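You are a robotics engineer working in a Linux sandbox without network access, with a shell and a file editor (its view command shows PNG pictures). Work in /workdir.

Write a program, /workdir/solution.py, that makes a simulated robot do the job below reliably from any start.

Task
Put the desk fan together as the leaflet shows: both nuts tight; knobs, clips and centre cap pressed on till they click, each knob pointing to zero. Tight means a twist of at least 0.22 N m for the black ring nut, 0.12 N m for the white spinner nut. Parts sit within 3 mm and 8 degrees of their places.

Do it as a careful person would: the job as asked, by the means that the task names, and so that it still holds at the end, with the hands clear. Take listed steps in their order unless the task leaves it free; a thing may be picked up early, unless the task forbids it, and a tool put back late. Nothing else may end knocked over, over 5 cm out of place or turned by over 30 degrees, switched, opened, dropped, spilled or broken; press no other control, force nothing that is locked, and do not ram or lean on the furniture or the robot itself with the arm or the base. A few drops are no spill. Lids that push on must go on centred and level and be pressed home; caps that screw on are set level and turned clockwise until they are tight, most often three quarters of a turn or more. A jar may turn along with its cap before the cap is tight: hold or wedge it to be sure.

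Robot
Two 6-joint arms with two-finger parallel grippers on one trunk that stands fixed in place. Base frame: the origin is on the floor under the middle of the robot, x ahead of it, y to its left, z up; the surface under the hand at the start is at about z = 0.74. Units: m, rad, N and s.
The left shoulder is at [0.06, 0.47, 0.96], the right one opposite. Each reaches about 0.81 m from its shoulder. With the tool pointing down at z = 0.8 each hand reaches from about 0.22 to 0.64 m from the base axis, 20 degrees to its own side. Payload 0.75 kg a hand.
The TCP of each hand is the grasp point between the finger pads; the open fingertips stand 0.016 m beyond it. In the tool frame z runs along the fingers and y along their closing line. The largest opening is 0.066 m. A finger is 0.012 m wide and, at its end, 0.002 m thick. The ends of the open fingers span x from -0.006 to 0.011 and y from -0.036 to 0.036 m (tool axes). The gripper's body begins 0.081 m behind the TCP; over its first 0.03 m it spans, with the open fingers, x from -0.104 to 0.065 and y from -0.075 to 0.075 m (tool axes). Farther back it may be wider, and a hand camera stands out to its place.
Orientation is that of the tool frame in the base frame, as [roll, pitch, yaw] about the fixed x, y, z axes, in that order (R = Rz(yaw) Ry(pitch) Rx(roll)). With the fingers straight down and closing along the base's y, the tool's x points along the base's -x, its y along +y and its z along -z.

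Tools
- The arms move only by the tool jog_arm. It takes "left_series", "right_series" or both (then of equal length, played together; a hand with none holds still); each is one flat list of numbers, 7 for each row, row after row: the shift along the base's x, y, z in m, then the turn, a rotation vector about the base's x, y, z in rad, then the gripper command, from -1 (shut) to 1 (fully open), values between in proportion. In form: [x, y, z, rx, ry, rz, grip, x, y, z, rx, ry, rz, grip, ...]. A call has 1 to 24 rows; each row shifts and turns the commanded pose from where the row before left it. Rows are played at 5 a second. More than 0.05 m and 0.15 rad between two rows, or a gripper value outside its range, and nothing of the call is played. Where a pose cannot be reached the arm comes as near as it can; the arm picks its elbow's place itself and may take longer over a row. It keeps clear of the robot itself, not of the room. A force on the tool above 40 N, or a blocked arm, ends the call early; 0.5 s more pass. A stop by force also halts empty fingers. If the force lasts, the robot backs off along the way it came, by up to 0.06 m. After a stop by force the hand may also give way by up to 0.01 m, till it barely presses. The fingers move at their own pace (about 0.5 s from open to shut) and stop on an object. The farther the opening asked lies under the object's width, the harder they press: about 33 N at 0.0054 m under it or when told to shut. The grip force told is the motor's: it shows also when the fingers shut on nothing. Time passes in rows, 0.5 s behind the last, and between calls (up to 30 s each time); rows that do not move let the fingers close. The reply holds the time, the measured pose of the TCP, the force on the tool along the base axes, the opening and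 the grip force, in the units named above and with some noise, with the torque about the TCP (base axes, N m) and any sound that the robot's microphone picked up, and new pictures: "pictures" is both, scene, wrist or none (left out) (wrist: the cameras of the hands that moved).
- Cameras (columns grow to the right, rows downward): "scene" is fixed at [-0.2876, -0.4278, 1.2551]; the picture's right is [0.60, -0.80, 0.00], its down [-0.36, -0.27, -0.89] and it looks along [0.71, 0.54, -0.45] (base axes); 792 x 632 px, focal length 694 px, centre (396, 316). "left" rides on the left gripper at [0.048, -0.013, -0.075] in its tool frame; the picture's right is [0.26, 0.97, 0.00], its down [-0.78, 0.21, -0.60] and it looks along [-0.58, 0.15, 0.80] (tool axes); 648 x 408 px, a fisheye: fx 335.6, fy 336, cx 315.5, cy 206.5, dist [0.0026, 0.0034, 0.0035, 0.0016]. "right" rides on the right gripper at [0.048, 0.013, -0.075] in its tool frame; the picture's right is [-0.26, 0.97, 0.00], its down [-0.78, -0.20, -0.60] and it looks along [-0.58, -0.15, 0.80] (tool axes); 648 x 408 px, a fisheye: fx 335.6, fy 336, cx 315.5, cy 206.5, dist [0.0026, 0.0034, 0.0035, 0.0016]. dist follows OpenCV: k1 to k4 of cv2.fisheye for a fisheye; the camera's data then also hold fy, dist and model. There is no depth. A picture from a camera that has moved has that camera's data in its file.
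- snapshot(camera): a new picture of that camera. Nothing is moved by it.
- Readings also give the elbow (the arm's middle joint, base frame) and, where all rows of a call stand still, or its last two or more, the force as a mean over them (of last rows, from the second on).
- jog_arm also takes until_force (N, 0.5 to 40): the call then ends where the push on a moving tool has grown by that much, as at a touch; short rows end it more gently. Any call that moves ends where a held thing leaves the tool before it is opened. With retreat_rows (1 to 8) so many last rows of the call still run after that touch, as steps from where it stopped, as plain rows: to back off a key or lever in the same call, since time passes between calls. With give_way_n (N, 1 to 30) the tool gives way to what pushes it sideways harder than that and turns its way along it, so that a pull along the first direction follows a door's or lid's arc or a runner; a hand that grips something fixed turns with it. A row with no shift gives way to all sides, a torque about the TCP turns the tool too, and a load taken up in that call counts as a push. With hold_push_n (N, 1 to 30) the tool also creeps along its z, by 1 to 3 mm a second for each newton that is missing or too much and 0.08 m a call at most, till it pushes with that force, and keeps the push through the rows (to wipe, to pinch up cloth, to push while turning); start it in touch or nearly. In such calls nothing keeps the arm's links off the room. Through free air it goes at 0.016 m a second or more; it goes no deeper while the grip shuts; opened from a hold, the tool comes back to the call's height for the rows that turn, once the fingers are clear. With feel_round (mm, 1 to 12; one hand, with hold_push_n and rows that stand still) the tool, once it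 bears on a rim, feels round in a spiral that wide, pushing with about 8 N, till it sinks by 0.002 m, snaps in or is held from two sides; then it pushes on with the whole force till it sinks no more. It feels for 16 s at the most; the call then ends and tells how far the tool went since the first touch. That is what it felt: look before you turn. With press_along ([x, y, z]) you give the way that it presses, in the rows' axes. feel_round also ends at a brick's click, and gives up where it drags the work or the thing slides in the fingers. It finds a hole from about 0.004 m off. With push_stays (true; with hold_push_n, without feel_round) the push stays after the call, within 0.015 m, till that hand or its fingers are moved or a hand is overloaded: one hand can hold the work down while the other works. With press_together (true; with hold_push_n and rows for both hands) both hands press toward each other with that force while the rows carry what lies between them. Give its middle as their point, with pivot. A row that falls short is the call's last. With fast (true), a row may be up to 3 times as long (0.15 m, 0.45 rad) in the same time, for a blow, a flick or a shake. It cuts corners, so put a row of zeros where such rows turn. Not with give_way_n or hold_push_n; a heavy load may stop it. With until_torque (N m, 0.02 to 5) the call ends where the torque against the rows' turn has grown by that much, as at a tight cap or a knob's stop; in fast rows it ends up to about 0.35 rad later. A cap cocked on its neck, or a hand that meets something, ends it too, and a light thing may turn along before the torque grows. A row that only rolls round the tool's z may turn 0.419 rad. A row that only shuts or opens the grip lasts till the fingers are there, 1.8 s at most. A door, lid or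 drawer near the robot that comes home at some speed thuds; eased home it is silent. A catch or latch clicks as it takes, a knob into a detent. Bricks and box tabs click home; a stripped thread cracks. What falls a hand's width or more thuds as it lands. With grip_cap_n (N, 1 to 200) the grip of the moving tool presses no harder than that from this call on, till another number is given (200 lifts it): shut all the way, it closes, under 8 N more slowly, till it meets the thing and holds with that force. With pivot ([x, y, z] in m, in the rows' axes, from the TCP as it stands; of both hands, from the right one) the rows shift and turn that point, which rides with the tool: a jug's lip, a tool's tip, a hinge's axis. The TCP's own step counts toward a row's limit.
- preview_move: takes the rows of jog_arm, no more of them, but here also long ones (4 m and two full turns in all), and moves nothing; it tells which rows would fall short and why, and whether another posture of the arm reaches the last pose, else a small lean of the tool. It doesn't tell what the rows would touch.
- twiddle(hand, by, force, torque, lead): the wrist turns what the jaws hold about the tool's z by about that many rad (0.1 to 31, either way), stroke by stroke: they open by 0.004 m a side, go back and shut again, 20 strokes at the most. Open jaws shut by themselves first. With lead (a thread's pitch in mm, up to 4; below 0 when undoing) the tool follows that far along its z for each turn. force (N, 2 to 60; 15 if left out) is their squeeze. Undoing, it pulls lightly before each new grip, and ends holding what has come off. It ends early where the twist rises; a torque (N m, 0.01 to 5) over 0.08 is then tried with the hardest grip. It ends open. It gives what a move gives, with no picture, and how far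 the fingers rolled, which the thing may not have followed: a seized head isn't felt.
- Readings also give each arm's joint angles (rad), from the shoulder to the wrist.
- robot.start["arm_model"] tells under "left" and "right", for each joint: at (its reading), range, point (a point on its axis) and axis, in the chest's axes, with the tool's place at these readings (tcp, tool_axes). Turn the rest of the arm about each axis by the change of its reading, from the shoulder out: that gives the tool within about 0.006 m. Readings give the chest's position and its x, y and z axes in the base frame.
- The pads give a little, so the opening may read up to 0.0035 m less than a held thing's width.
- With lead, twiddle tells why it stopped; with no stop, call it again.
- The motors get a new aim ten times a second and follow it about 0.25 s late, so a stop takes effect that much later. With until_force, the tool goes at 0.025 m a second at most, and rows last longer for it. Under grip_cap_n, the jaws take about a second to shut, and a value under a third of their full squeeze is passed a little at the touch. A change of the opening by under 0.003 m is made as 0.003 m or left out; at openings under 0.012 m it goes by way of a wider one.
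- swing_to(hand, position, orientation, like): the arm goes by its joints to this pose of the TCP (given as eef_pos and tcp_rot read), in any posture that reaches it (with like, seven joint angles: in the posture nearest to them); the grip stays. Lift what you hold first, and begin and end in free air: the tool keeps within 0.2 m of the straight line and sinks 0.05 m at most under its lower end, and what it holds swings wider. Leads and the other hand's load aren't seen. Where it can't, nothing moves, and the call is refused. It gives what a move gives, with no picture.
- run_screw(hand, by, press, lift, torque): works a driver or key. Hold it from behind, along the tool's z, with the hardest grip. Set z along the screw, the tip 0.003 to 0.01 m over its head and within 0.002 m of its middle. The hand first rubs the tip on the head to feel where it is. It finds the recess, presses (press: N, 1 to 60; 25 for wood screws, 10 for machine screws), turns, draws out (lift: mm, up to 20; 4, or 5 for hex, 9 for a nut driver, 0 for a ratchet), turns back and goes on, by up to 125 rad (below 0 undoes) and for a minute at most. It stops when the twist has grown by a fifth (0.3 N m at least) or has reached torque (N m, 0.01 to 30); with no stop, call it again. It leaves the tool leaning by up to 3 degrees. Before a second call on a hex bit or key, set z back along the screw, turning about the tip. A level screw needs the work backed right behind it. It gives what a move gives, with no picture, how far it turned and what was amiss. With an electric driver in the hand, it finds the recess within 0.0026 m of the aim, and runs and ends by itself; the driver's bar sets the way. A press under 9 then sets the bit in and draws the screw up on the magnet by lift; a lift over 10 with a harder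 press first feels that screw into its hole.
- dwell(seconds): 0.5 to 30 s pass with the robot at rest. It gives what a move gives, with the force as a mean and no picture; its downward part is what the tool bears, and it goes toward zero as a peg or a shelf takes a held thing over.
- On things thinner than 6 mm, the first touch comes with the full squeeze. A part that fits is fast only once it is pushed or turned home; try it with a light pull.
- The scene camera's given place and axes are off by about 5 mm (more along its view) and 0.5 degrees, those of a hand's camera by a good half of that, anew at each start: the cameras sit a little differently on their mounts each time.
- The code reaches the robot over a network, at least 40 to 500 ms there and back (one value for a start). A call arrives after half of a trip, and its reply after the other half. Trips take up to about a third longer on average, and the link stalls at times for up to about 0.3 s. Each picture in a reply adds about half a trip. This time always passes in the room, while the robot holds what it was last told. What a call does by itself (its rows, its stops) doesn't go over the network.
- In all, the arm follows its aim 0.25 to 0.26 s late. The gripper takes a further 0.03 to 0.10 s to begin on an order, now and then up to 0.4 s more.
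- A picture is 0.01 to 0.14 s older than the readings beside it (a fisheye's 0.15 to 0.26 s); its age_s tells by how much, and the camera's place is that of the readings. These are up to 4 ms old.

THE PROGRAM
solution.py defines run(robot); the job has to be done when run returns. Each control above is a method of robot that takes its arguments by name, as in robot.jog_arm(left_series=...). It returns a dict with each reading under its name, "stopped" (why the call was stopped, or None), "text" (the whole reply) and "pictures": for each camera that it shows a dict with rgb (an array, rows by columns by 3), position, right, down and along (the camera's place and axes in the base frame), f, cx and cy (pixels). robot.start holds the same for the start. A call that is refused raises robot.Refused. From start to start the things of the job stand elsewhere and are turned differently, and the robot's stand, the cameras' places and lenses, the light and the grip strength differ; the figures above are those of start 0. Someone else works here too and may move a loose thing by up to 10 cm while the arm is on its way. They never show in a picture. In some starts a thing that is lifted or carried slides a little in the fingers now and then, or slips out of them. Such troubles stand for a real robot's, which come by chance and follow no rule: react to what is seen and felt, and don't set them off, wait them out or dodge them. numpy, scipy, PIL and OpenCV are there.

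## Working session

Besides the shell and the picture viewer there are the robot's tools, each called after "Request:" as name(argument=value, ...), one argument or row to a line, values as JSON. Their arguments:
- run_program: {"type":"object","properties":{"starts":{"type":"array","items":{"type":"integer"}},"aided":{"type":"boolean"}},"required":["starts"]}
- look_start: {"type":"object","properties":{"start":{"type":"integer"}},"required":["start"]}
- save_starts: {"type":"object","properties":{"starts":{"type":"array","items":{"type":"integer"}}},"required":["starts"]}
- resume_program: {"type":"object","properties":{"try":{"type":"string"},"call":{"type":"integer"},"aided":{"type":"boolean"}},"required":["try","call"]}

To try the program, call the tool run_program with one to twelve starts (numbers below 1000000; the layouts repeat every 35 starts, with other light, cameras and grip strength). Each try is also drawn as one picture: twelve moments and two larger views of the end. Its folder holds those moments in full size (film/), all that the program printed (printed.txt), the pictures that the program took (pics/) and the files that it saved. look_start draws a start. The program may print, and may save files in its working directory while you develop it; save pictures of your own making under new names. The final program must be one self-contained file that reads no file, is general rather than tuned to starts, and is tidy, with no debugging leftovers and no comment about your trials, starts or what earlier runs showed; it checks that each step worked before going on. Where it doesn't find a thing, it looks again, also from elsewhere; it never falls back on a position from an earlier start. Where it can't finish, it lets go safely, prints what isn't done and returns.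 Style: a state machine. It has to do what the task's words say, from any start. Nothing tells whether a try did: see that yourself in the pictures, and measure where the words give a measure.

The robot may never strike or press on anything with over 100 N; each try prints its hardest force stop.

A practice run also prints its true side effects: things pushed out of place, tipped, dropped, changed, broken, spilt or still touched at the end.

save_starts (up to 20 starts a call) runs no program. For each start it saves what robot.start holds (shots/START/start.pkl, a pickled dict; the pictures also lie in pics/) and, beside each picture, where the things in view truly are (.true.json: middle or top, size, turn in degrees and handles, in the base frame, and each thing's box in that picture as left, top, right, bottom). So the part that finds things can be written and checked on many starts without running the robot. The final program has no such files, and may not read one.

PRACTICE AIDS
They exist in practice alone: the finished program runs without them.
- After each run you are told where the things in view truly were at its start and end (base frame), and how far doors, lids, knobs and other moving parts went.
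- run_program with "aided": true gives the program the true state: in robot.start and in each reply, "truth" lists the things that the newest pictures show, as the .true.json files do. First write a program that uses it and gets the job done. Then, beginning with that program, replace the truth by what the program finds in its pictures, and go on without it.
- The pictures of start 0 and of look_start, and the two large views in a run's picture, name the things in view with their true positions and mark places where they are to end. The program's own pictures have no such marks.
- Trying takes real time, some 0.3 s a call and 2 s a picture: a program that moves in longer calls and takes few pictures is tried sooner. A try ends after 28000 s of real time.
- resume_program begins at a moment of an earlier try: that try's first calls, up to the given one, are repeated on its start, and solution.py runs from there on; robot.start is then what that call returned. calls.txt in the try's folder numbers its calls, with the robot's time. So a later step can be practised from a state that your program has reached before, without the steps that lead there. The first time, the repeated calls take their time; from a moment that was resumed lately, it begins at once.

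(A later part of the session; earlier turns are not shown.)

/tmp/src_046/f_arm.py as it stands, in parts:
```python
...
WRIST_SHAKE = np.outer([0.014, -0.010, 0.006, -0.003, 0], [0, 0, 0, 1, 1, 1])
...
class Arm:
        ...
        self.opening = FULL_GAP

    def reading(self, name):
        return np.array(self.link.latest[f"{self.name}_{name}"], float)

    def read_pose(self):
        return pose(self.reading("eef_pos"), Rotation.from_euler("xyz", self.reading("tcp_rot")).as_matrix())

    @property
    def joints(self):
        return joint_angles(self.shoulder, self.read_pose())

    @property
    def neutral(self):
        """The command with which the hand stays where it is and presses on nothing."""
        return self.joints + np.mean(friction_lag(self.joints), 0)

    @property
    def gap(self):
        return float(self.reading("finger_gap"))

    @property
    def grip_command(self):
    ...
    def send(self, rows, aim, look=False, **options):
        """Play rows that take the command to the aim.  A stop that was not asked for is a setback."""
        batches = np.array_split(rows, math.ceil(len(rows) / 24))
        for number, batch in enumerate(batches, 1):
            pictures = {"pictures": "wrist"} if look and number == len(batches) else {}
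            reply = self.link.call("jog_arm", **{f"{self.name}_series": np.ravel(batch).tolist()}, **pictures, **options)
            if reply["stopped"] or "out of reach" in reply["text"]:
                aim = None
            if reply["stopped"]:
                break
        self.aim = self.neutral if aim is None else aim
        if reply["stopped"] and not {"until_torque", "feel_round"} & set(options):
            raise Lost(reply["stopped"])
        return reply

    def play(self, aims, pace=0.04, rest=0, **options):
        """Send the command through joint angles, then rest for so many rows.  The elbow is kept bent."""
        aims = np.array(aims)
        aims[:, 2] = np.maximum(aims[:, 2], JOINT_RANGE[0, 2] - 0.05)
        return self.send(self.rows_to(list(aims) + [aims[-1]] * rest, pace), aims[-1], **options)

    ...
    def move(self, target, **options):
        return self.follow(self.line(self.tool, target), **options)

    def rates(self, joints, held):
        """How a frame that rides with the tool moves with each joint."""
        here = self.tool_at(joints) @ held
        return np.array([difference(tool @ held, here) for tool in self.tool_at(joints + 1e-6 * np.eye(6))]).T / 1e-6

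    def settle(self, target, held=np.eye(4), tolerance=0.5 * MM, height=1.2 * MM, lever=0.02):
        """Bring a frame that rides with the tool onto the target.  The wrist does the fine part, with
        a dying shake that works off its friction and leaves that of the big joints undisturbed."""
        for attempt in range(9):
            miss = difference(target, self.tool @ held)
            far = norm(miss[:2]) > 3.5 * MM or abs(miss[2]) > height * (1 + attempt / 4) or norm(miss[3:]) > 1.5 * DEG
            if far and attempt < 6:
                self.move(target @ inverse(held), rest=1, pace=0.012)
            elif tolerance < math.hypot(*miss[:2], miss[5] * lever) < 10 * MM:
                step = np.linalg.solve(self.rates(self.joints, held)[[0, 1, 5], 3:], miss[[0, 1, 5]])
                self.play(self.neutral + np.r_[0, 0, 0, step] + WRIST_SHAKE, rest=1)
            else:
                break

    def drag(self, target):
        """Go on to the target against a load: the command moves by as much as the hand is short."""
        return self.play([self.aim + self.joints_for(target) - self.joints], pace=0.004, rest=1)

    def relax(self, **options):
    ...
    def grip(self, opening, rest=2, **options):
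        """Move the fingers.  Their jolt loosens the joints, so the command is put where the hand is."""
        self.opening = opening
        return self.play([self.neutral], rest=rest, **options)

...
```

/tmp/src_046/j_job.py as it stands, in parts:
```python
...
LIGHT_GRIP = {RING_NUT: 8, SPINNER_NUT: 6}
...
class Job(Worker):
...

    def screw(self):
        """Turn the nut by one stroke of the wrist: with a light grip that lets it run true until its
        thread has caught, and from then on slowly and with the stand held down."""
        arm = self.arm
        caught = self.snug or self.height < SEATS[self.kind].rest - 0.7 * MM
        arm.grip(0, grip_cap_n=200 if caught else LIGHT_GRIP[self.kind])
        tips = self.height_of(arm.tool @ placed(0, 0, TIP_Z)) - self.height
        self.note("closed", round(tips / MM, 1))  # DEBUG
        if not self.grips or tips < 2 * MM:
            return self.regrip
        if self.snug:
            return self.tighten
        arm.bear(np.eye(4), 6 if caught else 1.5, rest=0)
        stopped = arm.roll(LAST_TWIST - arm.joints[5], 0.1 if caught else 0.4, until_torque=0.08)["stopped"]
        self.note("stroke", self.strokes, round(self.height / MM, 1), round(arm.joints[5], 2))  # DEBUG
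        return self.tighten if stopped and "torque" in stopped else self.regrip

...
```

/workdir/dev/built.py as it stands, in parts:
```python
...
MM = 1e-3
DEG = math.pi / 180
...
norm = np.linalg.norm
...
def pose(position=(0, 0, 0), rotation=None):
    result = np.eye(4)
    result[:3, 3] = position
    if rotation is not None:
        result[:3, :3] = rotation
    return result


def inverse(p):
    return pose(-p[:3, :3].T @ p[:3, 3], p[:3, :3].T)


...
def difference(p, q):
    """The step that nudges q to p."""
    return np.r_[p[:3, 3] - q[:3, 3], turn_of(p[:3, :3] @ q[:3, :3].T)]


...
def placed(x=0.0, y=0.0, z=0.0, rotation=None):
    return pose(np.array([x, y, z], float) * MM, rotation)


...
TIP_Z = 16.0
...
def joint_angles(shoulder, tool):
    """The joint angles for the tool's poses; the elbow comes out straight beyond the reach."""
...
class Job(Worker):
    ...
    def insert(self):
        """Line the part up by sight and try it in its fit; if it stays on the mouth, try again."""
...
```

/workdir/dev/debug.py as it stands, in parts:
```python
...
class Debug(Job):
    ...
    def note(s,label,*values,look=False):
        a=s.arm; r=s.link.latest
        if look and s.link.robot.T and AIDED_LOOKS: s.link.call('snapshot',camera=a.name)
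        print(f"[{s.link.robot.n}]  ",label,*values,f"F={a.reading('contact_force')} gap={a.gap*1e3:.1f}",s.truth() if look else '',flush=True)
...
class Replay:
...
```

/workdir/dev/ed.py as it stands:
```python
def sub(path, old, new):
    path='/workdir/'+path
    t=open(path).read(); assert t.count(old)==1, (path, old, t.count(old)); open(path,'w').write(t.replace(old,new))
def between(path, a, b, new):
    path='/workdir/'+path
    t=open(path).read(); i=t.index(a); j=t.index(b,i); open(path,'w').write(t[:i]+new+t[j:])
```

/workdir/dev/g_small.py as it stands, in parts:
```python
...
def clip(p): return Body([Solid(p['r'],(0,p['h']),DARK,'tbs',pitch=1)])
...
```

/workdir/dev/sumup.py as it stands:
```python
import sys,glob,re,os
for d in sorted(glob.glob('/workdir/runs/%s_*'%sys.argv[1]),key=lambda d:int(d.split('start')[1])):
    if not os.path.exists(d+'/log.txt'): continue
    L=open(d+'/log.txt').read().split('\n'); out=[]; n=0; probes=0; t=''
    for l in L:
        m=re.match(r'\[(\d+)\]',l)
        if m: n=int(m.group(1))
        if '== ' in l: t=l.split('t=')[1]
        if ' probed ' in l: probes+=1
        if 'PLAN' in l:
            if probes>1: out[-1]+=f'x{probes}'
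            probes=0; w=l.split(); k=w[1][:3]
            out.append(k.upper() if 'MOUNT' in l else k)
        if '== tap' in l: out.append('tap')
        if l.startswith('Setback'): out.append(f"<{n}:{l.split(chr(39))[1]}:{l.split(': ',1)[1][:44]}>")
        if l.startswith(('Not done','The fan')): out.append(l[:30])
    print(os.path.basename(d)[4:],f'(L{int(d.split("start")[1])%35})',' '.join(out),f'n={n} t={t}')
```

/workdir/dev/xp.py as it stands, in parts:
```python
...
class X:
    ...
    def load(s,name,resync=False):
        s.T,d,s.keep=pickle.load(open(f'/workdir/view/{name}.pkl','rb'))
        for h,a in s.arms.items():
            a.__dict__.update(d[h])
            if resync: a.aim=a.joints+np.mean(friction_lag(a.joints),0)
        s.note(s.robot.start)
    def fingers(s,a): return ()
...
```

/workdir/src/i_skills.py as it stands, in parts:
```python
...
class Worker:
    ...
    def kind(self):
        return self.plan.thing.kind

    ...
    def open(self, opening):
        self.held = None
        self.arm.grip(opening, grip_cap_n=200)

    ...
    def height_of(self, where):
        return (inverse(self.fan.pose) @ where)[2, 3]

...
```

```bash
cd /workdir; python dev/t_shake.py 046; cat > dev/t_sh2.py <<'EOF'
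import sys; sys.path.insert(0,'/workdir/dev')
import debug
from debug import *
np.set_printoptions(precision=1,suppress=True,linewidth=250)
run=sys.argv[1]; a,b=int(sys.argv[2]),int(sys.argv[3])
R=Replay(run,0,10**9).R; prev=None
for n in range(a-3,b+1):
    _,name,kw,d=R[n]
    if 'left_eef_pos' not in d: continue
    if name=='jog_arm': h='left' if 'left_series' in kw else 'right'
    if name!='jog_arm': continue
    sh=np.array([.06,.47 if h=='left' else -.47,.96])
    q=joint_angles(sh,pose(d[h+'_eef_pos'],Rotation.from_euler('xyz',d[h+'_tcp_rot']).as_matrix()))
    rows=np.reshape(kw[h+'_series'],(-1,7))
    if prev is not None and n>=a: print(n,len(rows),'cmd',rows[:,:6].sum(0)*U,'dq(mrad)',(q-prev[0])*1e3,'dp',(np.array(d[h+'_eef_pos'])-prev[1])*1e3,'F',d[h+'_contact_force'])
    prev=q,np.array(d[h+'_eef_pos'])
print(q)
EOF
python dev/t_sh2.py runs/046_start115 398 409; python dev/t_sh2.py runs/046_start111 431 439
```

```text
108 lens [49 14  8  5  3  1  0  0  2] dz/shake mean 0.62 sd 1.28 worst [(280, 'l', 9, np.float64(10.9)), (150, 'r', 4, np.float64(10.0)), (362, 'l', 4, np.float64(9.3)), (448, 'l', 5, np.float64(8.3)), (345, 'l', 4, np.float64(7.9))]
109 lens [30 12  6  5  3  1  1  3  1] dz/shake mean 0.31 sd 0.90 worst [(381, 'l', 4, np.float64(8.0)), (123, 'r', 4, np.float64(7.5)), (128, 'r', 3, np.float64(6.7)), (570, 'l', 2, np.float64(-4.1)), (574, 'l', 4, np.float64(3.1))]
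110 lens [38 13  6  8  3  0  1  5  0  1] dz/shake mean 0.25 sd 1.25 worst [(264, 'l', 8, np.float64(11.3)), (777, 'l', 8, np.float64(8.5)), (852, 'r', 4, np.float64(8.2)), (30, 'r', 8, np.float64(-7.0)), (421, 'l', 7, np.float64(6.8))]
111 lens [24  4  4  2  2  2  0  1] dz/shake mean 0.74 sd 1.25 worst [(296, 'l', 3, np.float64(12.4)), (281, 'l', 5, np.float64(6.9)), (330, 'l', 3, np.float64(5.3)), (213, 'l', 4, np.float64(5.2)), (435, 'r', 4, np.float64(5.1))]
112 lens [38  6  5  4  2  1  2  2] dz/shake mean 0.10 sd 1.28 worst [(138, 'l', 3, np.float64(-6.5)), (250, 'l', 1, np.float64(5.8)), (525, 'l', 1, np.float64(4.7)), (474, 'l', 1, np.float64(4.2)), (703, 'r', 3, np.float64(-4.1))]
113 lens [41 15  6  2  2  1  1  4] dz/shake mean 0.14 sd 0.78 worst [(812, 'l', 8, np.float64(4.4)), (559, 'l', 2, np.float64(3.3)), (615, 'l', 1, np.float64(3.2)), (429, 'l', 3, np.float64(3.0)), (765, 'l', 1, np.float64(2.6))]
114 lens [38 11  7  9  2  0  0  2] dz/shake mean 0.05 sd 0.99 worst [(231, 'r', 8, np.float64(-6.8)), (422, 'l', 4, np.float64(-6.2)), (747, 'l', 3, np.float64(-5.6)), (60, 'r', 8, np.float64(4.4)), (28, 'r', 3, np.float64(4.1))]
115 lens [9 4 2 1 0 3 0 6 2] dz/shake mean 0.29 sd 0.95 worst [(77, 'l', 8, np.float64(11.7)), (40, 'l', 8, np.float64(8.3)), (312, 'l', 6, np.float64(-6.4)), (400, 'l', 9, np.float64(4.6)), (231, 'l', 6, np.float64(-3.4))]
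398 3 cmd [-0.1  0.   0.1 -0.   0.  -0. ] dq(mrad) [ 0.4 -2.4  6.3  0.4 -6.1 -4.6] dp [ 0.2  0.3 -0.5] F [6.3, -11.3, 0.4]
399 15 cmd [  0.    0.    0.   -3.7   9.5 291.1] dq(mrad) [    3.6    -0.1    -6.2    -1.1     2.4 -5073.4] dp [2.1 0.  1.9] F [-2.1, 3.3, -1.0]
400 6 cmd [ 0.7  1.1  1.4 -0.1  0.3 -0. ] dq(mrad) [-0.2  0.3 -2.2 -2.2  7.9 -7.8] dp [-1.   0.6  0.5] F [3.1, -4.2, -0.9]
401 6 cmd [-0.   0.   0.5  0.1 -0.   0. ] dq(mrad) [-0.2  0.6  2.2 -1.9 -4.   5.2] dp [-0.3 -0.4 -1. ] F [1.9, -3.7, -0.9]
402 6 cmd [ 0. -0. -1.  0. -0.  0.] dq(mrad) [ 0.7 -2.3 10.4  1.7 -9.1  2.5] dp [ 0.3  0.9 -1.8] F [-1.8, 4.5, -1.8]
403 6 cmd [ 0.  -0.  -1.8 -0.3 -0.  -0. ] dq(mrad) [-0.2  1.2 -3.  -2.6 -2.6 -3.6] dp [ 0.1 -1.3  0.2] F [-1.2, 3.2, -1.8]
404 6 cmd [-0.   0.   0.2  0.1  0.   0. ] dq(mrad) [ 0.8 -0.6 -6.  -1.6  9.9  4. ] dp [-0.1  0.4  2.1] F [-5.9, 9.0, -1.0]
405 6 cmd [-0.   0.1  2.1  0.   0.1 -0. ] dq(mrad) [ 0.1 -0.9 -2.4 -0.5  2.4 -4.8] dp [ 0.1 -0.2  1.2] F [-4.8, 7.2, -1.4]
406 6 cmd [-0.   0.   1.2 -0.   0.   0. ] dq(mrad) [ 0.   0.8 -5.5 -1.2  6.7  4.2] dp [-0.2 -0.1  1.2] F [-3.1, 4.6, -1.2]
407 6 cmd [-0.   0.   1.2  0.1  0.1  0. ] dq(mrad) [ 1.2  0.  -1.4  4.4  4.6 -1.6] dp [1.  1.3 0.4] F [-4.6, 6.9, -1.6]
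408 6 cmd [-0.   0.   0.4 -0.1  0.2 -0. ] dq(mrad) [ 0.1  1.5 -9.  -4.3  4.1 -2.2] dp [ 0.  -1.5  1.8] F [-6.6, 9.8, -1.1]
409 3 cmd [ 1.5 -1.   1.8 -0.2 -0.3  0.5] dq(mrad) [-2.1 -1.9 -3.8 -2.6  1.5  1.3] dp [-1.  -1.6  2.2] F [4.4, -7.1, 1.3]
[-1.   0.8  0.9 -0.   1.4 -2.6]
431 4 cmd [-3.  -2.2 14.7  1.8 -2.  -2.6] dq(mrad) [  7.8 -38.1  78.6 -15.5 -56.   46.3] dp [-3.6 -3.3 -2.8] F [10.1, 14.9, 0.5]
433 6 cmd [ 0.   0.1 -6.7 -0.5  0.7 -0.1] dq(mrad) [-0.3 -0.5 -5.5  3.2  8.4  3.6] dp [-0.6 -0.1  1.9] F [-3.6, -4.7, -2.2]
434 3 cmd [ 0.2 -0.9  5.1  1.3 -0.4 -0. ] dq(mrad) [ -4.6  -6.3  20.4   9.6 -21.5  -5.2] dp [ 0.5 -0.4 -2.6] F [9.9, 14.2, 0.0]
435 6 cmd [-0.5  0.9 -6.3 -0.6  0.6  0.1] dq(mrad) [-0.8 -1.5 -2.   4.7  6.1  1. ] dp [-0.8 -0.3  1.4] F [-3.7, -6.5, -2.1]
436 6 cmd [ 0.  -0.1  1.4  0.1  0.1  0. ] dq(mrad) [ 1.1 -0.1 -4.5 -0.3  7.5 -0.6] dp [-0.7 -0.1  1.4] F [-5.8, -6.1, -2.9]
437 6 cmd [-0.1  0.   1.4 -0.1 -0.1  0. ] dq(mrad) [ 0.  -0.2 -5.6 -3.2  1.9  0.4] dp [1.  0.4 1.8] F [3.1, 3.8, 0.7]
438 6 cmd [-0.  -0.   1.8 -0.   0.   0. ] dq(mrad) [-0.3 -0.7 -0.4  1.5 -0.2  1.5] dp [0.  0.2 0.5] F [1.2, 2.3, -0.2]
439 8 cmd [ -0.5  -0.9 -25.7  -1.    0.6  -0.1] dq(mrad) [ -0.2  11.9  27.4  -0.2 -36.5   0.5] dp [  0.4   0.3 -14.6] F [1.5, 2.2, 6.9]
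[ 1.   0.7  1.   0.   1.4 -2.5]
```

```bash
cd /workdir; cat > /tmp/e2.py <<'EOF'
import sys; sys.path.insert(0,'/workdir/dev')
from ed import *
between('src/f_arm.py','    def settle(','    def drag(','''    def settle(self, target, held=np.eye(4), tolerance=0.5 * MM, height=1.2 * MM, lever=0.02):
        """Bring a frame that rides with the tool onto the target.  The wrist does the fine part, with
        a dying shake that works off its friction, while the big joints' command stands still."""
        base, moves = self.neutral, 0
        for attempt in range(10):
            miss, leeway = difference(target, self.tool @ held), np.clip(attempt / 4, 1, 2)
            if norm(miss[:2]) > 3.5 * MM or abs(miss[2]) > height * min(1 + attempt / 4, 2) or norm(miss[3:]) > 1.5 * DEG * leeway:
                if moves == 6:
                    break
                self.move(target @ inverse(held), rest=1, pace=0.012)
                base, moves = self.neutral, moves + 1
            elif math.hypot(*miss[:2], miss[5] * lever) > tolerance * leeway:
                step = np.linalg.solve(self.rates(self.joints, held)[[0, 1, 5], 3:], miss[[0, 1, 5]])
                self.play(np.r_[base[:3], self.neutral[3:] + step] + WRIST_SHAKE, rest=1)
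            else:
                break

''')
sub('src/f_arm.py','''"""Play rows that take the command to the aim.  A stop that was not asked for is a setback."""''','''"""Play rows that take the command to the aim.  A stop is a setback unless it was asked for or
        comes from the jolt of the fingers."""''')
sub('src/f_arm.py','''{"until_torque", "feel_round"}''','''{"until_torque", "feel_round", "grip_cap_n"}''')
between('src/j_job.py','''        arm.grip(0, grip_cap_n=200 if caught''','''        if self.snug:
''','''        if self.tips_on_nut > self.kind.height - 2 * MM:
            return self.regrip
        arm.grip(0, grip_cap_n=200 if caught else LIGHT_GRIP[self.kind])
        self.note("closed", round(self.tips_on_nut / MM, 1))  # DEBUG
        if not self.grips or self.tips_on_nut < 2 * MM:
            return self.regrip
''')
sub('src/j_job.py','''    def screw(self):
''','''    @property
    def tips_on_nut(self):
        """How high the fingertips stand above the nut's underside."""
        return self.height_of(self.arm.tool @ placed(0, 0, TIP_Z)) - self.height

    def screw(self):
''')
EOF
python /tmp/e2.py; python dev/build.py dev; cat solution.py; ls shots | head -50 | tr '\n' ' '; cat dev/t_loose.py | head -30
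```

```text
import sys; sys.path.insert(0,'/workdir/dev')
import debug
def run(robot): debug.run(robot,None)
0 1 10 11 12 13 14 15 16 17 18 19 2 20 21 22 23 24 25 26 27 28 29 3 30 31 32 33 34 4 5 6 7 8 9 import sys,glob,re,numpy as np
D={}
for f in sum((glob.glob('/workdir/runs/%s_*/log.txt'%p) for p in sys.argv[1:]),[]):
    k=st=None
    for l in open(f):
        if 'PLAN' in l: k=l.split()[1]
        if '== ' in l: st=l.split()[2]
        m=re.search(r'(loose|held) sup ([\d.]+)/(\d+)',l)
        if m and (m.group(1)=='loose' or st=='take'): D.setdefault((m.group(1),k),[]).append(float(m.group(2)))
for k,v in sorted(D.items()): print(k,len(v),np.sort(v)[:12])
```

```bash
cd /workdir; ls shots/25 shots/25/pics; python - <<'EOF'
import json,glob
for s in range(35):
    T={}
    for f in glob.glob(f'/workdir/shots/{s}/**/*.true.json',recursive=True):
        d=json.load(open(f)); d=d if isinstance(d,list) else d.get('things',d)
        for t in d: T[(t['name'],tuple(t.get('centre',t.get('middle',[0]))))]=t
    o=[(t['name'],t.get('centre'),t.get('tilt')) for t in T.values() if (t.get('tilt') or 0)>10 and 'leaflet' not in t['name']]
    if o: print(s,len(T),o)
EOF
```

```text
shots/25:
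pics
start.pkl

shots/25/pics:
000_left.json
000_left.png
000_left.true.json
000_right.json
000_right.png
000_right.true.json
000_scene.json
000_scene.png
000_scene.true.json
0 15 [('black speed knob', [0.271, -0.014, 0.754], 31), ('white spinner nut', [0.384, 0.447, 0.753], 30)]
2 16 [('small orange propeller', [0.62, 0.248, 0.757], 11), ('purple plug', [0.543, 0.341, 0.746], 90)]
3 15 [('black ring nut', [0.557, 0.351, 0.752], 20)]
4 16 [('black speed knob', [0.271, 0.127, 0.754], 34)]
5 15 [('black ring nut', [0.484, 0.552, 0.75], 15)]
7 15 [('black speed knob', [0.308, 0.354, 0.753], 29)]
8 15 [('black ring nut', [0.323, 0.548, 0.751], 17)]
9 15 [('black ring nut', [0.639, 0.287, 0.75], 15)]
10 15 [('black ring nut', [0.454, 0.35, 0.751], 18)]
13 16 [('black speed knob', [0.27, 0.087, 0.753], 29), ('white spinner nut', [0.633, 0.18, 0.753], 36)]
15 15 [('red timer knob', [0.412, -0.348, 0.753], 26), ('white spinner nut', [0.271, 0.151, 0.753], 32)]
16 15 [('black ring nut', [0.638, 0.43, 0.751], 16), ('centre cap', [0.271, -0.245, 0.753], 20)]
17 15 [('black speed knob', [0.268, 0.303, 0.753], 24), ('centre cap', [0.526, -0.393, 0.754], 25)]
19 14 [('black speed knob', [0.266, 0.108, 0.754], 35), ('black ring nut', [0.619, 0.347, 0.751], 16)]
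21 15 [('black ring nut', [0.329, 0.349, 0.751], 17)]
22 15 [('black speed knob', [0.349, 0.446, 0.754], 33), ('red timer knob', [0.268, -0.16, 0.753], 24), ('black ring nut', [0.593, 0.444, 0.752], 21)]
24 15 [('white spinner nut', [0.472, 0.455, 0.752], 28)]
25 15 [('black ring nut', [0.594, 0.449, 0.751], 16), ('rim clip', [0.268, -0.071, 0.746], 90), ('centre cap', [0.278, -0.128, 0.754], 22)]
26 16 [('red timer knob', [0.277, 0.098, 0.753], 25), ('black ring nut', [0.428, 0.354, 0.752], 19), ('purple plug', [0.543, 0.441, 0.746], 90)]
27 16 [('purple plug', [0.543, 0.341, 0.746], 90)]
30 15 [('black ring nut', [0.293, 0.449, 0.751], 17), ('rim clip', [0.653, -0.09, 0.746], 180)]
32 15 [('hub spacer', [0.4, 0.462, 0.747], 90)]
33 15 [('centre cap', [0.325, 0.042, 0.753], 20)]
```

Request:
run_program(
  starts=[130,135,137,124,122,127,120,121],
  aided=true,
)

```text
start 130: the program ran to its end; ended at 2494 s after 642 calls; force stops 0; side effects: none; picture: runs/047_start130/film.png
truly, at the start (base frame, m): desk fan stand middle [0.561, 0.038, 0.82], turned 166.0 degrees; small white guard middle [0.555, 0.23, 0.772], turned 76.0 degrees; hub spacer middle [0.62, 0.379, 0.752], turned 127.0 degrees; small orange propeller middle [0.364, 0.261, 0.758], turned -90.0 degrees; small teal guard middle [0.567, -0.207, 0.77], turned -92.0 degrees; black speed knob middle [0.524, 0.435, 0.756], turned 23.0 degrees; red timer knob middle [0.437, -0.207, 0.756], turned -69.0 degrees; black ring nut middle [0.594, 0.449, 0.751], turned 156.0 degrees; white spinner nut middle [0.344, 0.357, 0.755], turned -14.0 degrees; rim clip middle [0.357, -0.102, 0.754], turned -30.0 degrees; rim clip middle [0.289, -0.254, 0.754], turned -113.0 degrees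; rim clip middle [0.268, -0.071, 0.746], turned -89.0 degrees; rim clip middle [0.397, -0.011, 0.754], turned -84.0 degrees; centre cap middle [0.278, -0.128, 0.754], turned -123.0 degrees; grey work board middle [0.457, 0.047, 0.744], turned -90.0 degrees
truly, at the end (base frame, m): desk fan stand middle [0.331, 0.015, 0.82], turned -97.0 degrees; small white guard middle [0.542, 0.171, 0.772], turned -31.0 degrees; hub spacer middle [0.62, 0.379, 0.752], turned 127.0 degrees; small orange propeller middle [0.363, 0.261, 0.758], turned -90.0 degrees; small teal guard middle [0.567, -0.207, 0.77], turned -92.0 degrees; black speed knob middle [0.291, 0.052, 0.777], turned -97.0 degrees; red timer knob middle [0.283, -0.012, 0.777], turned -97.0 degrees; black ring nut middle [0.594, 0.449, 0.751], turned 156.0 degrees; white spinner nut middle [0.344, 0.357, 0.755], turned -14.0 degrees; rim clip middle [0.43, -0.089, 0.754], turned -26.0 degrees; rim clip middle [0.289, -0.254, 0.754], turned -113.0 degrees; rim clip middle [0.268, -0.071, 0.746], turned -89.0 degrees; rim clip middle [0.428, -0.124, 0.754], turned -86.0 degrees; centre cap middle [0.277, -0.128, 0.753], turned -124.0 degrees
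Setback in step 'approach': the clip is not where it was
Setback in step 'take': the white guard does not show between the fingers
Setback in step 'take': the white guard does not show between the fingers
Setback in step 'take': the white guard does not show between the fingers
Setback in step 'take': the white guard does not show between the fingers
Setback in step 'take': the white guard does not show between the fingers
Setback in step 'approach': the clip is not where it was
Setback in step 'take': the white guard does not show between the fingers
Setback in step 'take': the white guard does not show between the fingers
Not done: white guard, ring nut, spacer, propeller, spinner nut, teal guard, clip, clip, clip, clip, centre ca

start 135: the program ran to its end; ended at 2065 s after 825 calls; force stops 0; side effects: none; picture: runs/047_start135/film.png
truly, at the start (base frame, m): desk fan stand middle [0.49, 0.027, 0.82], turned 101.0 degrees; small white guard middle [0.54, 0.257, 0.772], turned -91.0 degrees; hub spacer middle [0.595, 0.156, 0.752], turned 19.0 degrees; small orange propeller middle [0.364, 0.294, 0.758], turned -81.0 degrees; small teal guard middle [0.553, -0.244, 0.77], turned 174.0 degrees; black speed knob middle [0.375, 0.026, 0.756], turned -61.0 degrees; red timer knob middle [0.342, -0.248, 0.756], turned 69.0 degrees; black ring nut middle [0.293, 0.449, 0.751], turned 86.0 degrees; white spinner nut middle [0.402, 0.415, 0.755], turned -46.0 degrees; rim clip middle [0.296, -0.176, 0.754], turned -75.0 degrees; rim clip middle [0.653, -0.09, 0.746], turned 150.0 degrees; rim clip middle [0.355, -0.31, 0.754], turned 23.0 degrees; rim clip middle [0.535, -0.116, 0.754], turned 154.0 degrees; centre cap middle [0.319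, -0.12, 0.755], turned -7.0 degrees; grey work board middle [0.455, 0.053, 0.744], turned -91.0 degrees
truly, at the end (base frame, m): desk fan stand middle [0.332, 0.013, 0.82], turned -98.0 degrees; small white guard middle [0.353, 0.011, 0.86], turned -98.0 degrees; small orange propeller middle [0.353, 0.005, 0.872], turned -98.0 degrees; small teal guard middle [0.354, 0.011, 0.894], turned 172.0 degrees; black speed knob middle [0.293, 0.051, 0.777], turned -99.0 degrees; red timer knob middle [0.284, -0.013, 0.777], turned -100.0 degrees; white spinner nut middle [0.354, 0.01, 0.89], turned 66.0 degrees; rim clip middle [0.287, -0.04, 0.883], turned -123.0 degrees; rim clip middle [0.42, 0.061, 0.884], turned -162.0 degrees; rim clip middle [0.404, -0.056, 0.883], turned 113.0 degrees; rim clip middle [0.302, 0.077, 0.883], turned 143.0 degrees; centre cap middle [0.354, 0.011, 0.912], turned -16.0 degrees; purple plug middle [0.543, 0.541, 0.746], turned 90.0 degrees; red plug middle [0.543, 0.583, 0.746], turned 90.0 degrees
Setback in step 'inspect': the clip is not in its place
Setback in step 'inspect': the clip is not in its place
The fan is put together.

start 137: the program ran to its end; ended at 1572 s after 687 calls; force stops 0; side effects: none; picture: runs/047_start137/film.png
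truly, at the start (base frame, m): desk fan stand middle [0.561, 0.091, 0.82], turned -99.0 degrees; small white guard middle [0.537, 0.26, 0.772], turned -90.0 degrees; hub spacer middle [0.4, 0.462, 0.747], turned -3.0 degrees; small orange propeller middle [0.366, 0.271, 0.758], turned -90.0 degrees; small teal guard middle [0.534, -0.15, 0.77], turned -90.0 degrees; black speed knob middle [0.549, -0.04, 0.756], turned -3.0 degrees; red timer knob middle [0.367, -0.29, 0.756], turned 98.0 degrees; black ring nut middle [0.611, 0.422, 0.753], turned -42.0 degrees; white spinner nut middle [0.486, 0.445, 0.755], turned 169.0 degrees; rim clip middle [0.286, 0.174, 0.754], turned -32.0 degrees; rim clip middle [0.44, 0.123, 0.754], turned 105.0 degrees; rim clip middle [0.586, -0.267, 0.754], turned -138.0 degrees; rim clip middle [0.426, -0.213, 0.754], turned -67.0 degrees; centre cap middle [0.304, -0.301, 0.755], turned 78.0 degrees; grey work board middle [0.456, 0.056, 0.744], turned -90.0 degrees
truly, at the end (base frame, m): desk fan stand middle [0.337, 0.018, 0.82], turned -96.0 degrees; small white guard middle [0.359, 0.016, 0.86], turned -97.0 degrees; small orange propeller middle [0.358, 0.01, 0.872], turned -98.0 degrees; small teal guard middle [0.359, 0.016, 0.894], turned -97.0 degrees; black speed knob middle [0.297, 0.055, 0.777], turned -96.0 degrees; red timer knob middle [0.29, -0.009, 0.777], turned -96.0 degrees; black ring nut middle [0.359, 0.016, 0.846], turned -24.0 degrees; white spinner nut middle [0.359, 0.016, 0.89], turned -97.0 degrees; rim clip middle [0.426, 0.068, 0.883], turned 101.0 degrees; rim clip middle [0.308, 0.083, 0.883], turned 55.0 degrees; rim clip middle [0.293, -0.035, 0.883], turned -118.0 degrees; rim clip middle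 [0.411, -0.05, 0.883], turned 17.0 degrees; centre cap middle [0.359, 0.016, 0.912], turned -39.0 degrees; purple plug middle [0.543, 0.541, 0.746], turned 90.0 degrees; red plug middle [0.543, 0.583, 0.746], turned 90.0 degrees; white plug middle [0.543, 0.625, 0.746], turned 90.0 degrees
Setback in step 'approach': the white guard is not where it was
The fan is put together.

start 124: the program ran to its end; ended at 1682 s after 774 calls; force stops 0; side effects: none; picture: runs/047_start124/film.png
truly, at the start (base frame, m): desk fan stand middle [0.496, -0.048, 0.82], turned 5.0 degrees; small white guard middle [0.525, 0.162, 0.772], turned -88.0 degrees; hub spacer middle [0.566, 0.368, 0.744], turned -68.0 degrees; small orange propeller middle [0.356, 0.005, 0.758], turned -89.0 degrees; small teal guard middle [0.537, -0.248, 0.77], turned -88.0 degrees; black speed knob middle [0.266, 0.108, 0.754], turned -128.0 degrees; red timer knob middle [0.407, -0.386, 0.756], turned -178.0 degrees; black ring nut middle [0.619, 0.347, 0.751], turned -78.0 degrees; white spinner nut middle [0.442, 0.34, 0.755], turned 58.0 degrees; rim clip middle [0.315, -0.13, 0.754], turned -143.0 degrees; rim clip middle [0.384, -0.096, 0.754], turned 9.0 degrees; rim clip middle [0.36, -0.187, 0.754], turned 131.0 degrees; rim clip middle [0.294, -0.312, 0.754], turned -132.0 degrees; centre cap middle [0.301, -0.202, 0.755], turned 142.0 degrees; grey work board middle [0.451, -0.045, 0.744], turned -88.0 degrees
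truly, at the end (base frame, m): desk fan stand middle [0.334, 0.001, 0.82], turned -91.0 degrees; small white guard middle [0.356, 0.0, 0.86], turned -91.0 degrees; hub spacer middle [0.356, 0.001, 0.857], turned -80.0 degrees; small orange propeller middle [0.356, 0.006, 0.872], turned 88.0 degrees; small teal guard middle [0.355, 0.001, 0.894], turned -91.0 degrees; black speed knob middle [0.291, 0.033, 0.777], turned -90.0 degrees; red timer knob middle [0.29, -0.031, 0.777], turned -92.0 degrees; black ring nut middle [0.356, 0.001, 0.846], turned 106.0 degrees; white spinner nut middle [0.356, 0.001, 0.89], turned 172.0 degrees; rim clip middle [0.298, 0.061, 0.883], turned 163.0 degrees; rim clip middle [0.295, -0.058, 0.883], turned 160.0 degrees; rim clip middle [0.414, -0.06, 0.883], turned -33.0 degrees; centre cap middle [0.355, 0.001, 0.912], turned 140.0 degrees
The fan is put together.

start 122: the program ran to its end; ended at 2122 s after 786 calls; force stops 0; side effects: none; picture: runs/047_start122/film.png
truly, at the start (base frame, m): desk fan stand middle [0.509, -0.019, 0.82], turned -137.0 degrees; small white guard middle [0.532, 0.205, 0.772], turned -90.0 degrees; hub spacer middle [0.62, 0.101, 0.752], turned 65.0 degrees; small orange propeller middle [0.318, 0.194, 0.758], turned -155.0 degrees; small teal guard middle [0.532, -0.205, 0.77], turned -90.0 degrees; black speed knob middle [0.267, 0.303, 0.753], turned 13.0 degrees; red timer knob middle [0.367, -0.019, 0.756], turned 60.0 degrees; black ring nut middle [0.34, 0.35, 0.753], turned 175.0 degrees; white spinner nut middle [0.399, 0.403, 0.747], turned -178.0 degrees; rim clip middle [0.389, -0.089, 0.754], turned -50.0 degrees; rim clip middle [0.555, -0.31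, 0.754], turned 70.0 degrees; rim clip middle [0.288, -0.123, 0.754], turned -13.0 degrees; rim clip middle [0.452, -0.302, 0.754], turned -96.0 degrees; centre cap middle [0.526, -0.393, 0.754], turned 34.0 degrees; grey work board middle [0.452, 0.0, 0.744], turned -90.0 degrees
truly, at the end (base frame, m): desk fan stand middle [0.339, 0.002, 0.82], turned -91.0 degrees; small white guard middle [0.361, 0.002, 0.86], turned -91.0 degrees; hub spacer middle [0.36, 0.002, 0.857], turned 28.0 degrees; small orange propeller middle [0.362, 0.008, 0.872], turned 79.0 degrees; small teal guard middle [0.362, 0.002, 0.894], turned -91.0 degrees; black speed knob middle [0.295, 0.035, 0.777], turned -92.0 degrees; red timer knob middle [0.294, -0.029, 0.777], turned -90.0 degrees; black ring nut middle [0.361, 0.002, 0.846], turned -74.0 degrees; white spinner nut middle [0.361, 0.002, 0.89], turned -24.0 degrees; rim clip middle [0.302, 0.062, 0.883], turned -27.0 degrees; rim clip middle [0.421, 0.061, 0.883], turned -103.0 degrees; rim clip middle [0.42, -0.058, 0.883], turned 24.0 degrees; centre cap middle [0.362, 0.002, 0.912], turned 115.0 degrees; purple plug middle [0.543, 0.491, 0.746], turned 90.0 degrees; red plug middle [0.543, 0.533, 0.746], turned 90.0 degrees
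The fan is put together.

start 127: the program ran to its end; ended at 1548 s after 721 calls; force stops 0; side effects: none; picture: runs/047_start127/film.png
truly, at the start (base frame, m): desk fan stand middle [0.563, 0.062, 0.82], turned 115.0 degrees; small white guard middle [0.532, 0.255, 0.772], turned -90.0 degrees; hub spacer middle [0.61, 0.388, 0.752], turned 89.0 degrees; small orange propeller middle [0.36, 0.264, 0.758], turned -90.0 degrees; small teal guard middle [0.56, -0.152, 0.77], turned 79.0 degrees; black speed knob middle [0.349, 0.446, 0.754], turned 168.0 degrees; red timer knob middle [0.268, -0.16, 0.753], turned -84.0 degrees; black ring nut middle [0.593, 0.444, 0.752], turned -122.0 degrees; white spinner nut middle [0.3, 0.387, 0.755], turned 103.0 degrees; rim clip middle [0.379, -0.018, 0.754], turned -12.0 degrees; rim clip middle [0.319, 0.032, 0.754], turned 121.0 degrees; rim clip middle [0.356, 0.094, 0.754], turned -38.0 degrees; rim clip middle [0.296, -0.302, 0.754], turned -149.0 degrees; centre cap middle [0.352, -0.307, 0.755], turned -22.0 degrees; grey work board middle [0.452, 0.05, 0.744], turned -90.0 degrees
truly, at the end (base frame, m): desk fan stand middle [0.333, -0.003, 0.82], turned -89.0 degrees; small white guard middle [0.354, -0.003, 0.86], turned -89.0 degrees; hub spacer middle [0.355, -0.002, 0.857], turned 19.0 degrees; small orange propeller middle [0.35, -0.005, 0.872], turned -150.0 degrees; small teal guard middle [0.354, -0.003, 0.894], turned 91.0 degrees; black speed knob middle [0.288, 0.029, 0.777], turned -88.0 degrees; red timer knob middle [0.289, -0.035, 0.777], turned -90.0 degrees; black ring nut middle [0.355, -0.002, 0.846], turned 79.0 degrees; white spinner nut middle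 [0.355, -0.002, 0.89], turned -137.0 degrees; rim clip middle [0.414, -0.061, 0.883], turned -149.0 degrees; rim clip middle [0.413, 0.058, 0.883], turned -35.0 degrees; rim clip middle [0.294, 0.056, 0.883], turned -43.0 degrees; rim clip middle [0.296, -0.063, 0.883], turned -151.0 degrees; centre cap middle [0.354, -0.003, 0.912], turned -31.0 degrees; purple plug middle [0.543, 0.541, 0.746], turned 90.0 degrees; red plug middle [0.543, 0.583, 0.746], turned 90.0 degrees
The fan is put together.

start 120: the program ran to its end; ended at 1605 s after 688 calls; force stops 0; side effects: none; picture: runs/047_start120/film.png
truly, at the start (base frame, m): desk fan stand middle [0.421, 0.072, 0.82], turned -81.0 degrees; small white guard middle [0.532, 0.255, 0.772], turned -90.0 degrees; hub spacer middle [0.307, 0.451, 0.744], turned -92.0 degrees; small orange propeller middle [0.331, 0.269, 0.758], turned 123.0 degrees; small teal guard middle [0.539, -0.132, 0.77], turned 22.0 degrees; black speed knob middle [0.606, 0.113, 0.756], turned -85.0 degrees; red timer knob middle [0.412, -0.348, 0.753], turned -48.0 degrees; black ring nut middle [0.577, 0.418, 0.753], turned 34.0 degrees; white spinner nut middle [0.271, 0.151, 0.753], turned 115.0 degrees; rim clip middle [0.413, -0.055, 0.754], turned 92.0 degrees; rim clip middle [0.402, -0.201, 0.754], turned -76.0 degrees; rim clip middle [0.293, -0.165, 0.754], turned 166.0 degrees; rim clip middle [0.555, -0.301, 0.754], turned -162.0 degrees; centre cap middle [0.506, -0.328, 0.755], turned 52.0 degrees; grey work board middle [0.452, 0.05, 0.744], turned -90.0 degrees; leaflet middle [0.787, 0.076, 0.873], turned -92.0 degrees
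truly, at the end (base frame, m): desk fan stand middle [0.328, -0.024, 0.82], turned -85.0 degrees; small white guard middle [0.35, -0.023, 0.86], turned -175.0 degrees; hub spacer middle [0.35, -0.022, 0.857], turned 103.0 degrees; small orange propeller middle [0.344, -0.025, 0.872], turned -157.0 degrees; small teal guard middle [0.35, -0.023, 0.894], turned 12.0 degrees; black speed knob middle [0.281, 0.004, 0.777], turned -85.0 degrees; red timer knob middle [0.287, -0.06, 0.777], turned -85.0 degrees; black ring nut middle [0.35, -0.022, 0.846], turned 105.0 degrees; white spinner nut middle [0.35, -0.022, 0.89], turned 8.0 degrees; rim clip middle [0.404, 0.042, 0.883], turned 43.0 degrees; rim clip middle [0.415, -0.077, 0.883], turned 29.0 degrees; rim clip middle [0.286, 0.031, 0.883], turned -139.0 degrees; rim clip middle [0.296, -0.087, 0.883], turned -127.0 degrees; centre cap middle [0.35, -0.023, 0.912], turned 88.0 degrees; purple plug middle [0.543, 0.541, 0.746], turned 90.0 degrees; red plug middle [0.543, 0.583, 0.746], turned 90.0 degrees
The fan is put together.

start 121: the program ran to its end; ended at 1806 s after 744 calls; force stops 0; side effects: none; picture: runs/047_start121/film.png
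truly, at the start (base frame, m): desk fan stand middle [0.383, 0.113, 0.82], turned -83.0 degrees; small white guard middle [0.567, 0.243, 0.772], turned 100.0 degrees; hub spacer middle [0.438, 0.352, 0.752], turned 19.0 degrees; small orange propeller middle [0.316, 0.279, 0.758], turned -99.0 degrees; small teal guard middle [0.552, -0.215, 0.77], turned -104.0 degrees; black speed knob middle [0.296, -0.194, 0.756], turned 180.0 degrees; red timer knob middle [0.507, -0.079, 0.756], turned 103.0 degrees; black ring nut middle [0.638, 0.43, 0.751], turned -84.0 degrees; white spinner nut middle [0.308, 0.429, 0.755], turned -144.0 degrees; rim clip middle [0.43, -0.24, 0.754], turned 139.0 degrees; rim clip middle [0.587, 0.08, 0.754], turned -156.0 degrees; rim clip middle [0.425, -0.124, 0.754], turned -3.0 degrees; rim clip middle [0.394, -0.207, 0.754], turned -175.0 degrees; centre cap middle [0.271, -0.245, 0.753], turned 24.0 degrees; grey work board middle [0.452, 0.05, 0.744], turned -90.0 degrees
truly, at the end (base frame, m): desk fan stand middle [0.335, 0.0, 0.82], turned -85.0 degrees; small white guard middle [0.357, 0.002, 0.86], turned 95.0 degrees; hub spacer middle [0.357, 0.002, 0.857], turned -48.0 degrees; small orange propeller middle [0.361, -0.002, 0.872], turned -46.0 degrees; small teal guard middle [0.357, 0.002, 0.894], turned -85.0 degrees; black speed knob middle [0.288, 0.028, 0.777], turned -89.0 degrees; red timer knob middle [0.294, -0.036, 0.777], turned -84.0 degrees; black ring nut middle [0.357, 0.002, 0.846], turned -118.0 degrees; white spinner nut middle [0.357, 0.002, 0.89], turned -57.0 degrees; rim clip middle [0.303, -0.062, 0.883], turned 154.0 degrees; rim clip middle [0.292, 0.056, 0.883], turned -149.0 degrees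; rim clip middle [0.411, 0.067, 0.883], turned -87.0 degrees; rim clip middle [0.421, -0.052, 0.883], turned -64.0 degrees; centre cap middle [0.357, 0.002, 0.912], turned 66.0 degrees; purple plug middle [0.543, 0.541, 0.746], turned 90.0 degrees; red plug middle [0.543, 0.583, 0.746], turned 90.0 degrees
Setback in step 'survey': the stand is not in sight
Setback in step 'approach': the clip is not where it was
The fan is put together.
```

```bash
cd /workdir; python dev/sumup.py 047; awk '/PLAN teal/{f=1} f{print; n++} n>22{exit}' runs/047_start120/log.txt | cut -c1-190
```

```text
start120 (L15) cli sta SPE tim tim TIM WHI RIN SPA PRO spi SPI TEAx3 CLI CLI CLIx2 cli CLI CEN The fan is put together. n=687 t=1600 cpu=165
start121 (L16) sta <52:survey:the stand is not in sight> SPE tap tim TIM WHI rin rin RIN SPAx2 PRO SPI TEA CLI CLI <587:approach:the clip is not where it was> CLI CLI cli CLIx2 cen CEN The fan is put together. n=743 t=1801 cpu=182
start122 (L17) tim cli sta sta spe SPE TIM WHI RIN SPA PRO SPI TEA CLI CLI cli CLIx4 cli CLI cen CEN The fan is put together. n=785 t=2116 cpu=216
start124 (L19) pro cli sta sta spe spe SPE tap TIM tap WHI rin RIN SPA PRO SPI TEAx3 CLI CLI cli CLI cli CLI CEN The fan is put together. n=773 t=1678 cpu=192
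start127 (L22) cli cli cli sta sta spe SPE tim TIM tap WHIx2 rin rin rin RIN SPA PRO SPIx2 TEA CLI tap CLI CLI CLIx2 CEN The fan is put together. n=720 t=1543 cpu=139
start130 (L25) cli sta sta SPE TIM tap cli <183:approach:the clip is not where it was> cli WHI <231:take:the white guard does not show between the fi> cli WHI <286:take:the white guard does not show between the fi> cli WHI <348:take:the white guard does not show between the fi> cli WHI <410:take:the white guard does not show between the fi> cli WHI <467:take:the white guard does not show between the fi> cli cli <517:approach:the clip is not where it was> WHI <575:take:the white guard does not show between the fi> cli WHI <633:take:the white guard does not show between the fi> Not done: white guard, ring nu n=639 t=2475 cpu=1123
start135 (L30) spe sta sta SPE TIM cen WHI rin RIN SPA PRO SPI TEA CLI CLI <584:inspect:the clip is not in its place> <614:inspect:the clip is not in its place> tap cli CLIx2 cli cli cli cli CLI CEN The fan is put together. n=824 t=2060 cpu=205
start137 (L32) cli sta spe SPE TIM tap WHI <176:approach:the white guard is not where it was> WHIx2 RIN spa SPA PRO SPI TEA CLI tap CLI CLI CLI CEN The fan is put together. n=686 t=1566 cpu=171
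   PLAN teal guard right at [ 544.1 -127.3] lean 10 cost 0.2 MOUNT [0. 0.]
[490] == rehearse t=1196 cpu=128
[491]   fan sup 0.77/233 d [-0.9  0.5 -0.1 -0.4  0.1  0.2]  
[491]   turn sup 0.77/233 d [-0.  -0.1  0.  -0.   0.  -0. ]  
[491] == approach t=1201 cpu=130
[492]   loose sup 0.76/114 d [-0.6 -0.8 -2.2 -0.2  0.3 90. ] at [ 543.6 -128.2  745.8] yaw 113 tilt 0 TRUE [ 539. -133.  770.] yaw 23.0 tilt 0
[493]   loose sup 0.74/79 d [-0.3  0.3  0.5  0.2  0.1 89.8] at [ 543.3 -127.8  746.2] yaw 113 tilt 0 TRUE [ 539. -133.  770.] yaw 23.0 tilt 0
[493] == take t=1209 cpu=130
[497]   shut [ 9.2 -0.  50.6] F=[-1.3 -1.6 -1.7] gap=18.2 
[498]   held sup 0.62/49 d [-1.   0.1  0.5  0.4  1.  -5.6]  
[498] == offer t=1218 cpu=131
[499]   held sup 0.57/51 d [ 0.1 -0.1 -0.4 -0.   0.2 -0.1]  
[499]   fan sup 0.61/131 d [ 0.   0.1  0.  -0.   0.  -0. ] part-seat [-2.4  1.2 35.7 -0.  -0.1  0.4] TRUE-seat [-1.9  1.1 34.7] yaw 6 tilt 1
[501] == insert t=1226 cpu=131
[504]   held sup 0.57/51 d [ 0.  -0.1  0.1 -0.2  0.   0. ]  
[504]   fan sup 0.57/107 d [ 0.1 -0.   0.1  0.   0.  -0. ] part-seat [ 0.7  0.2 19.3 -0.2 -0.3  0.1] TRUE-seat [ 2.1  0.1 18.7] yaw 6 tilt 2
[506]   aimed [-0.2 -0.2  6.7 -4.7 -2.  -1.8] F=[2.4 5.3 0.2] gap=18.2 TRUE-seat [ 1.1  0.1 18.7] yaw 6 tilt 2
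[507]   probed 4.2 F=[1.2 1.5 8.4] gap=18.5 TRUE-seat [2.1 1.1 9.7] yaw 6 tilt 3
[508]   held sup 0.56/34 d [ 0.2  0.   0.2 -0.3  0.5  6. ]  
[508]   fan sup 0.44/107 d [-0.1 -0.  -0.  -0.  -0.   0. ] part-seat [ 2.3  1.3 10.9  0.1  0.2  5.7] TRUE-seat [2.1 1.1 9.7] yaw 6 tilt 3
[509]   held sup 0.55/31 d [-0.5 -0.3 -0.4 -0.3  1.   6. ]  
[509]   fan sup 0.56/105 d [-0.1 -0.1  0.   0.  -0.  -0. ] part-seat [ 1.8  0.4 22.4 -0.4  1.2 11.7] TRUE-seat [ 2.1  1.1 21.7] yaw 6 tilt 3
[512]   held sup 0.66/35 d [-0.9 -0.1 -0.6 -0.3  1.4 -6.2]  
```

```bash
cd /workdir; awk '/PLAN white guard/{f=1} f{print; n++} n>32{exit}' runs/047_start130/log.txt | cut -c1-190; grep -n "held sup" runs/047_start130/log.txt | tail -14 | cut -c1-120
```

```text
   PLAN white guard left at [557.3 223. ] lean -0 cost 0.4 MOUNT [0. 0.]
[220] == rehearse t=656 cpu=152
[221]   fan sup 0.69/311 d [ 1.6  2.1 -1.  -0.2 -0.2  0.1]  
[221] == approach t=661 cpu=152
[222]   loose sup 0.83/355 d [-0.3  0.  -0.6  0.   0.1 89.9] at [557.1 223.  747.4] yaw 165 tilt 0 TRUE [555. 230. 772.] yaw 76.0 tilt 0
[223]   loose sup 0.89/211 d [ 0.9  0.2 -0.3  0.4 -0.6  0.4] at [557.9 223.2 747.1] yaw 75 tilt 1 TRUE [555. 230. 772.] yaw 76.0 tilt 0
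[223] == take t=668 cpu=153
[230]   shut [  2.2 -74.7  44.2] F=[ 4.9 -1.7 -0.9] gap=1.7 
[231]   held sup 0.23/161 d [-1.2 -0.2  0.9 -0.7 -1.5 -6.5]  
Setback in step 'take': the white guard does not show between the fingers
[231] == recover t=681 cpu=154
[234]   held sup 0.19/159 d [-0.7  0.1  0.7 -0.4 -1.  -3.2]  
[234] == put_down t=686 cpu=155
[240]   loose sup 0.86/252 d [13.3 -3.6  1.  -0.1 -0.2  9.9] at [559.4 230.3 747.1] yaw 72 tilt 0 TRUE [555. 238. 772.] yaw 73.0 tilt 0
[240] == survey t=698 cpu=156
[269]   gauge [77, 72] [-2.2 -0.1  0.8  3.4 -2.  -2.1] [-0.2  0.4 -0.4 -1.6  2.5  0.2] F=[  7.5 -15.5   2.8] gap=65.7 
   stand [350.9   8.4] -98 things whi(558,231) tea(562,-216) pro(369,263) rin(601,445)/15 cen(274,-129)/12 spi(349,354) spa(626,372) cli(426,-128) cli(428,-92) cli(285,-256) cli(264,-71)/47 
[274] == choose t=854 cpu=215
   PLAN clip right at [264.4 -71. ] lean 20 cost 1.3 FERRY [ 354.7 -128. ]
[275] == approach t=886 cpu=228
[277]   loose sup 0.87/62 d [  3.4   4.2   1.3  -5.5 -43.9  23.1] at [271.8 -69.  745.4] yaw 178 tilt 91 TRUE [268. -71. 746.] yaw -89.0 tilt 90
[277] == choose t=892 cpu=228
   PLAN white guard left at [558.1 231.2] lean -0 cost 0.5 MOUNT [0. 0.]
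[278] == rehearse t=898 cpu=228
[279]   fan sup 0.78/561 d [-0.7 -4.9 -0.7 -0.1 -0.3  0.3]  
[279] == approach t=903 cpu=228
[280]   loose sup 0.83/368 d [-0.5 -4.  -0.9  0.3  0.2 90. ] at [557.5 227.2 747.1] yaw 162 tilt 0 TRUE [555. 238. 772.] yaw 73.0 tilt 0
[281]   loose sup 0.85/339 d [-2.6 -2.   0.2  0.3 -0.4 90.1] at [554.9 225.2 747.3] yaw 162 tilt 0 TRUE [555. 238. 772.] yaw 73.0 tilt 0
[281] == take t=910 cpu=230
[285]   shut [ 2.2 74.2 45.3] F=[-3.9  1.4  0.3] gap=1.7 
[286]   held sup 0.21/226 d [ 0.2 -1.1  1.1 -1.7  0.5  6.7]  
Setback in step 'take': the white guard does not show between the fingers
[286] == recover t=919 cpu=231
80:[161]   held sup 0.74/79 d [-0.   0.1 -0.   0.3  0.1  0.9]  
123:[231]   held sup 0.23/161 d [-1.2 -0.2  0.9 -0.7 -1.5 -6.5]  
126:[234]   held sup 0.19/159 d [-0.7  0.1  0.7 -0.4 -1.  -3.2]  
145:[286]   held sup 0.21/226 d [ 0.2 -1.1  1.1 -1.7  0.5  6.7]  
148:[289]   held sup 0.21/223 d [ 0.5 -0.2  0.8 -1.2  0.5  5.3]  
167:[348]   held sup 0.21/232 d [ 1.8 -0.9  0.5 -1.4 -0.1  1. ]  
170:[351]   held sup 0.20/230 d [ 1.1 -0.9  0.5 -1.   0.8  2.2]  
189:[410]   held sup 0.19/158 d [-1.3 -1.1  1.5 -0.2 -1.  -4.8]  
192:[413]   held sup 0.19/165 d [-1.  -1.5  0.7  0.1 -1.7 -3.3]  
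211:[467]   held sup 0.22/224 d [ 0.7 -0.8  1.9 -1.3  0.7 -4.9]  
214:[470]   held sup 0.22/222 d [ 0.1 -0.1  2.5 -1.9  1.4 -3.2]  
242:[575]   held sup 0.25/220 d [-0.5 -1.   1.6 -4.4  2.7  3.3]  
245:[578]   held sup 0.25/226 d [ 0.3 -1.7  1.  -4.9  2.8 -3.1]  
264:[633]   held sup 0.23/185 d [-1.2  1.   0.1 -1.   0.7  6.5]  
```

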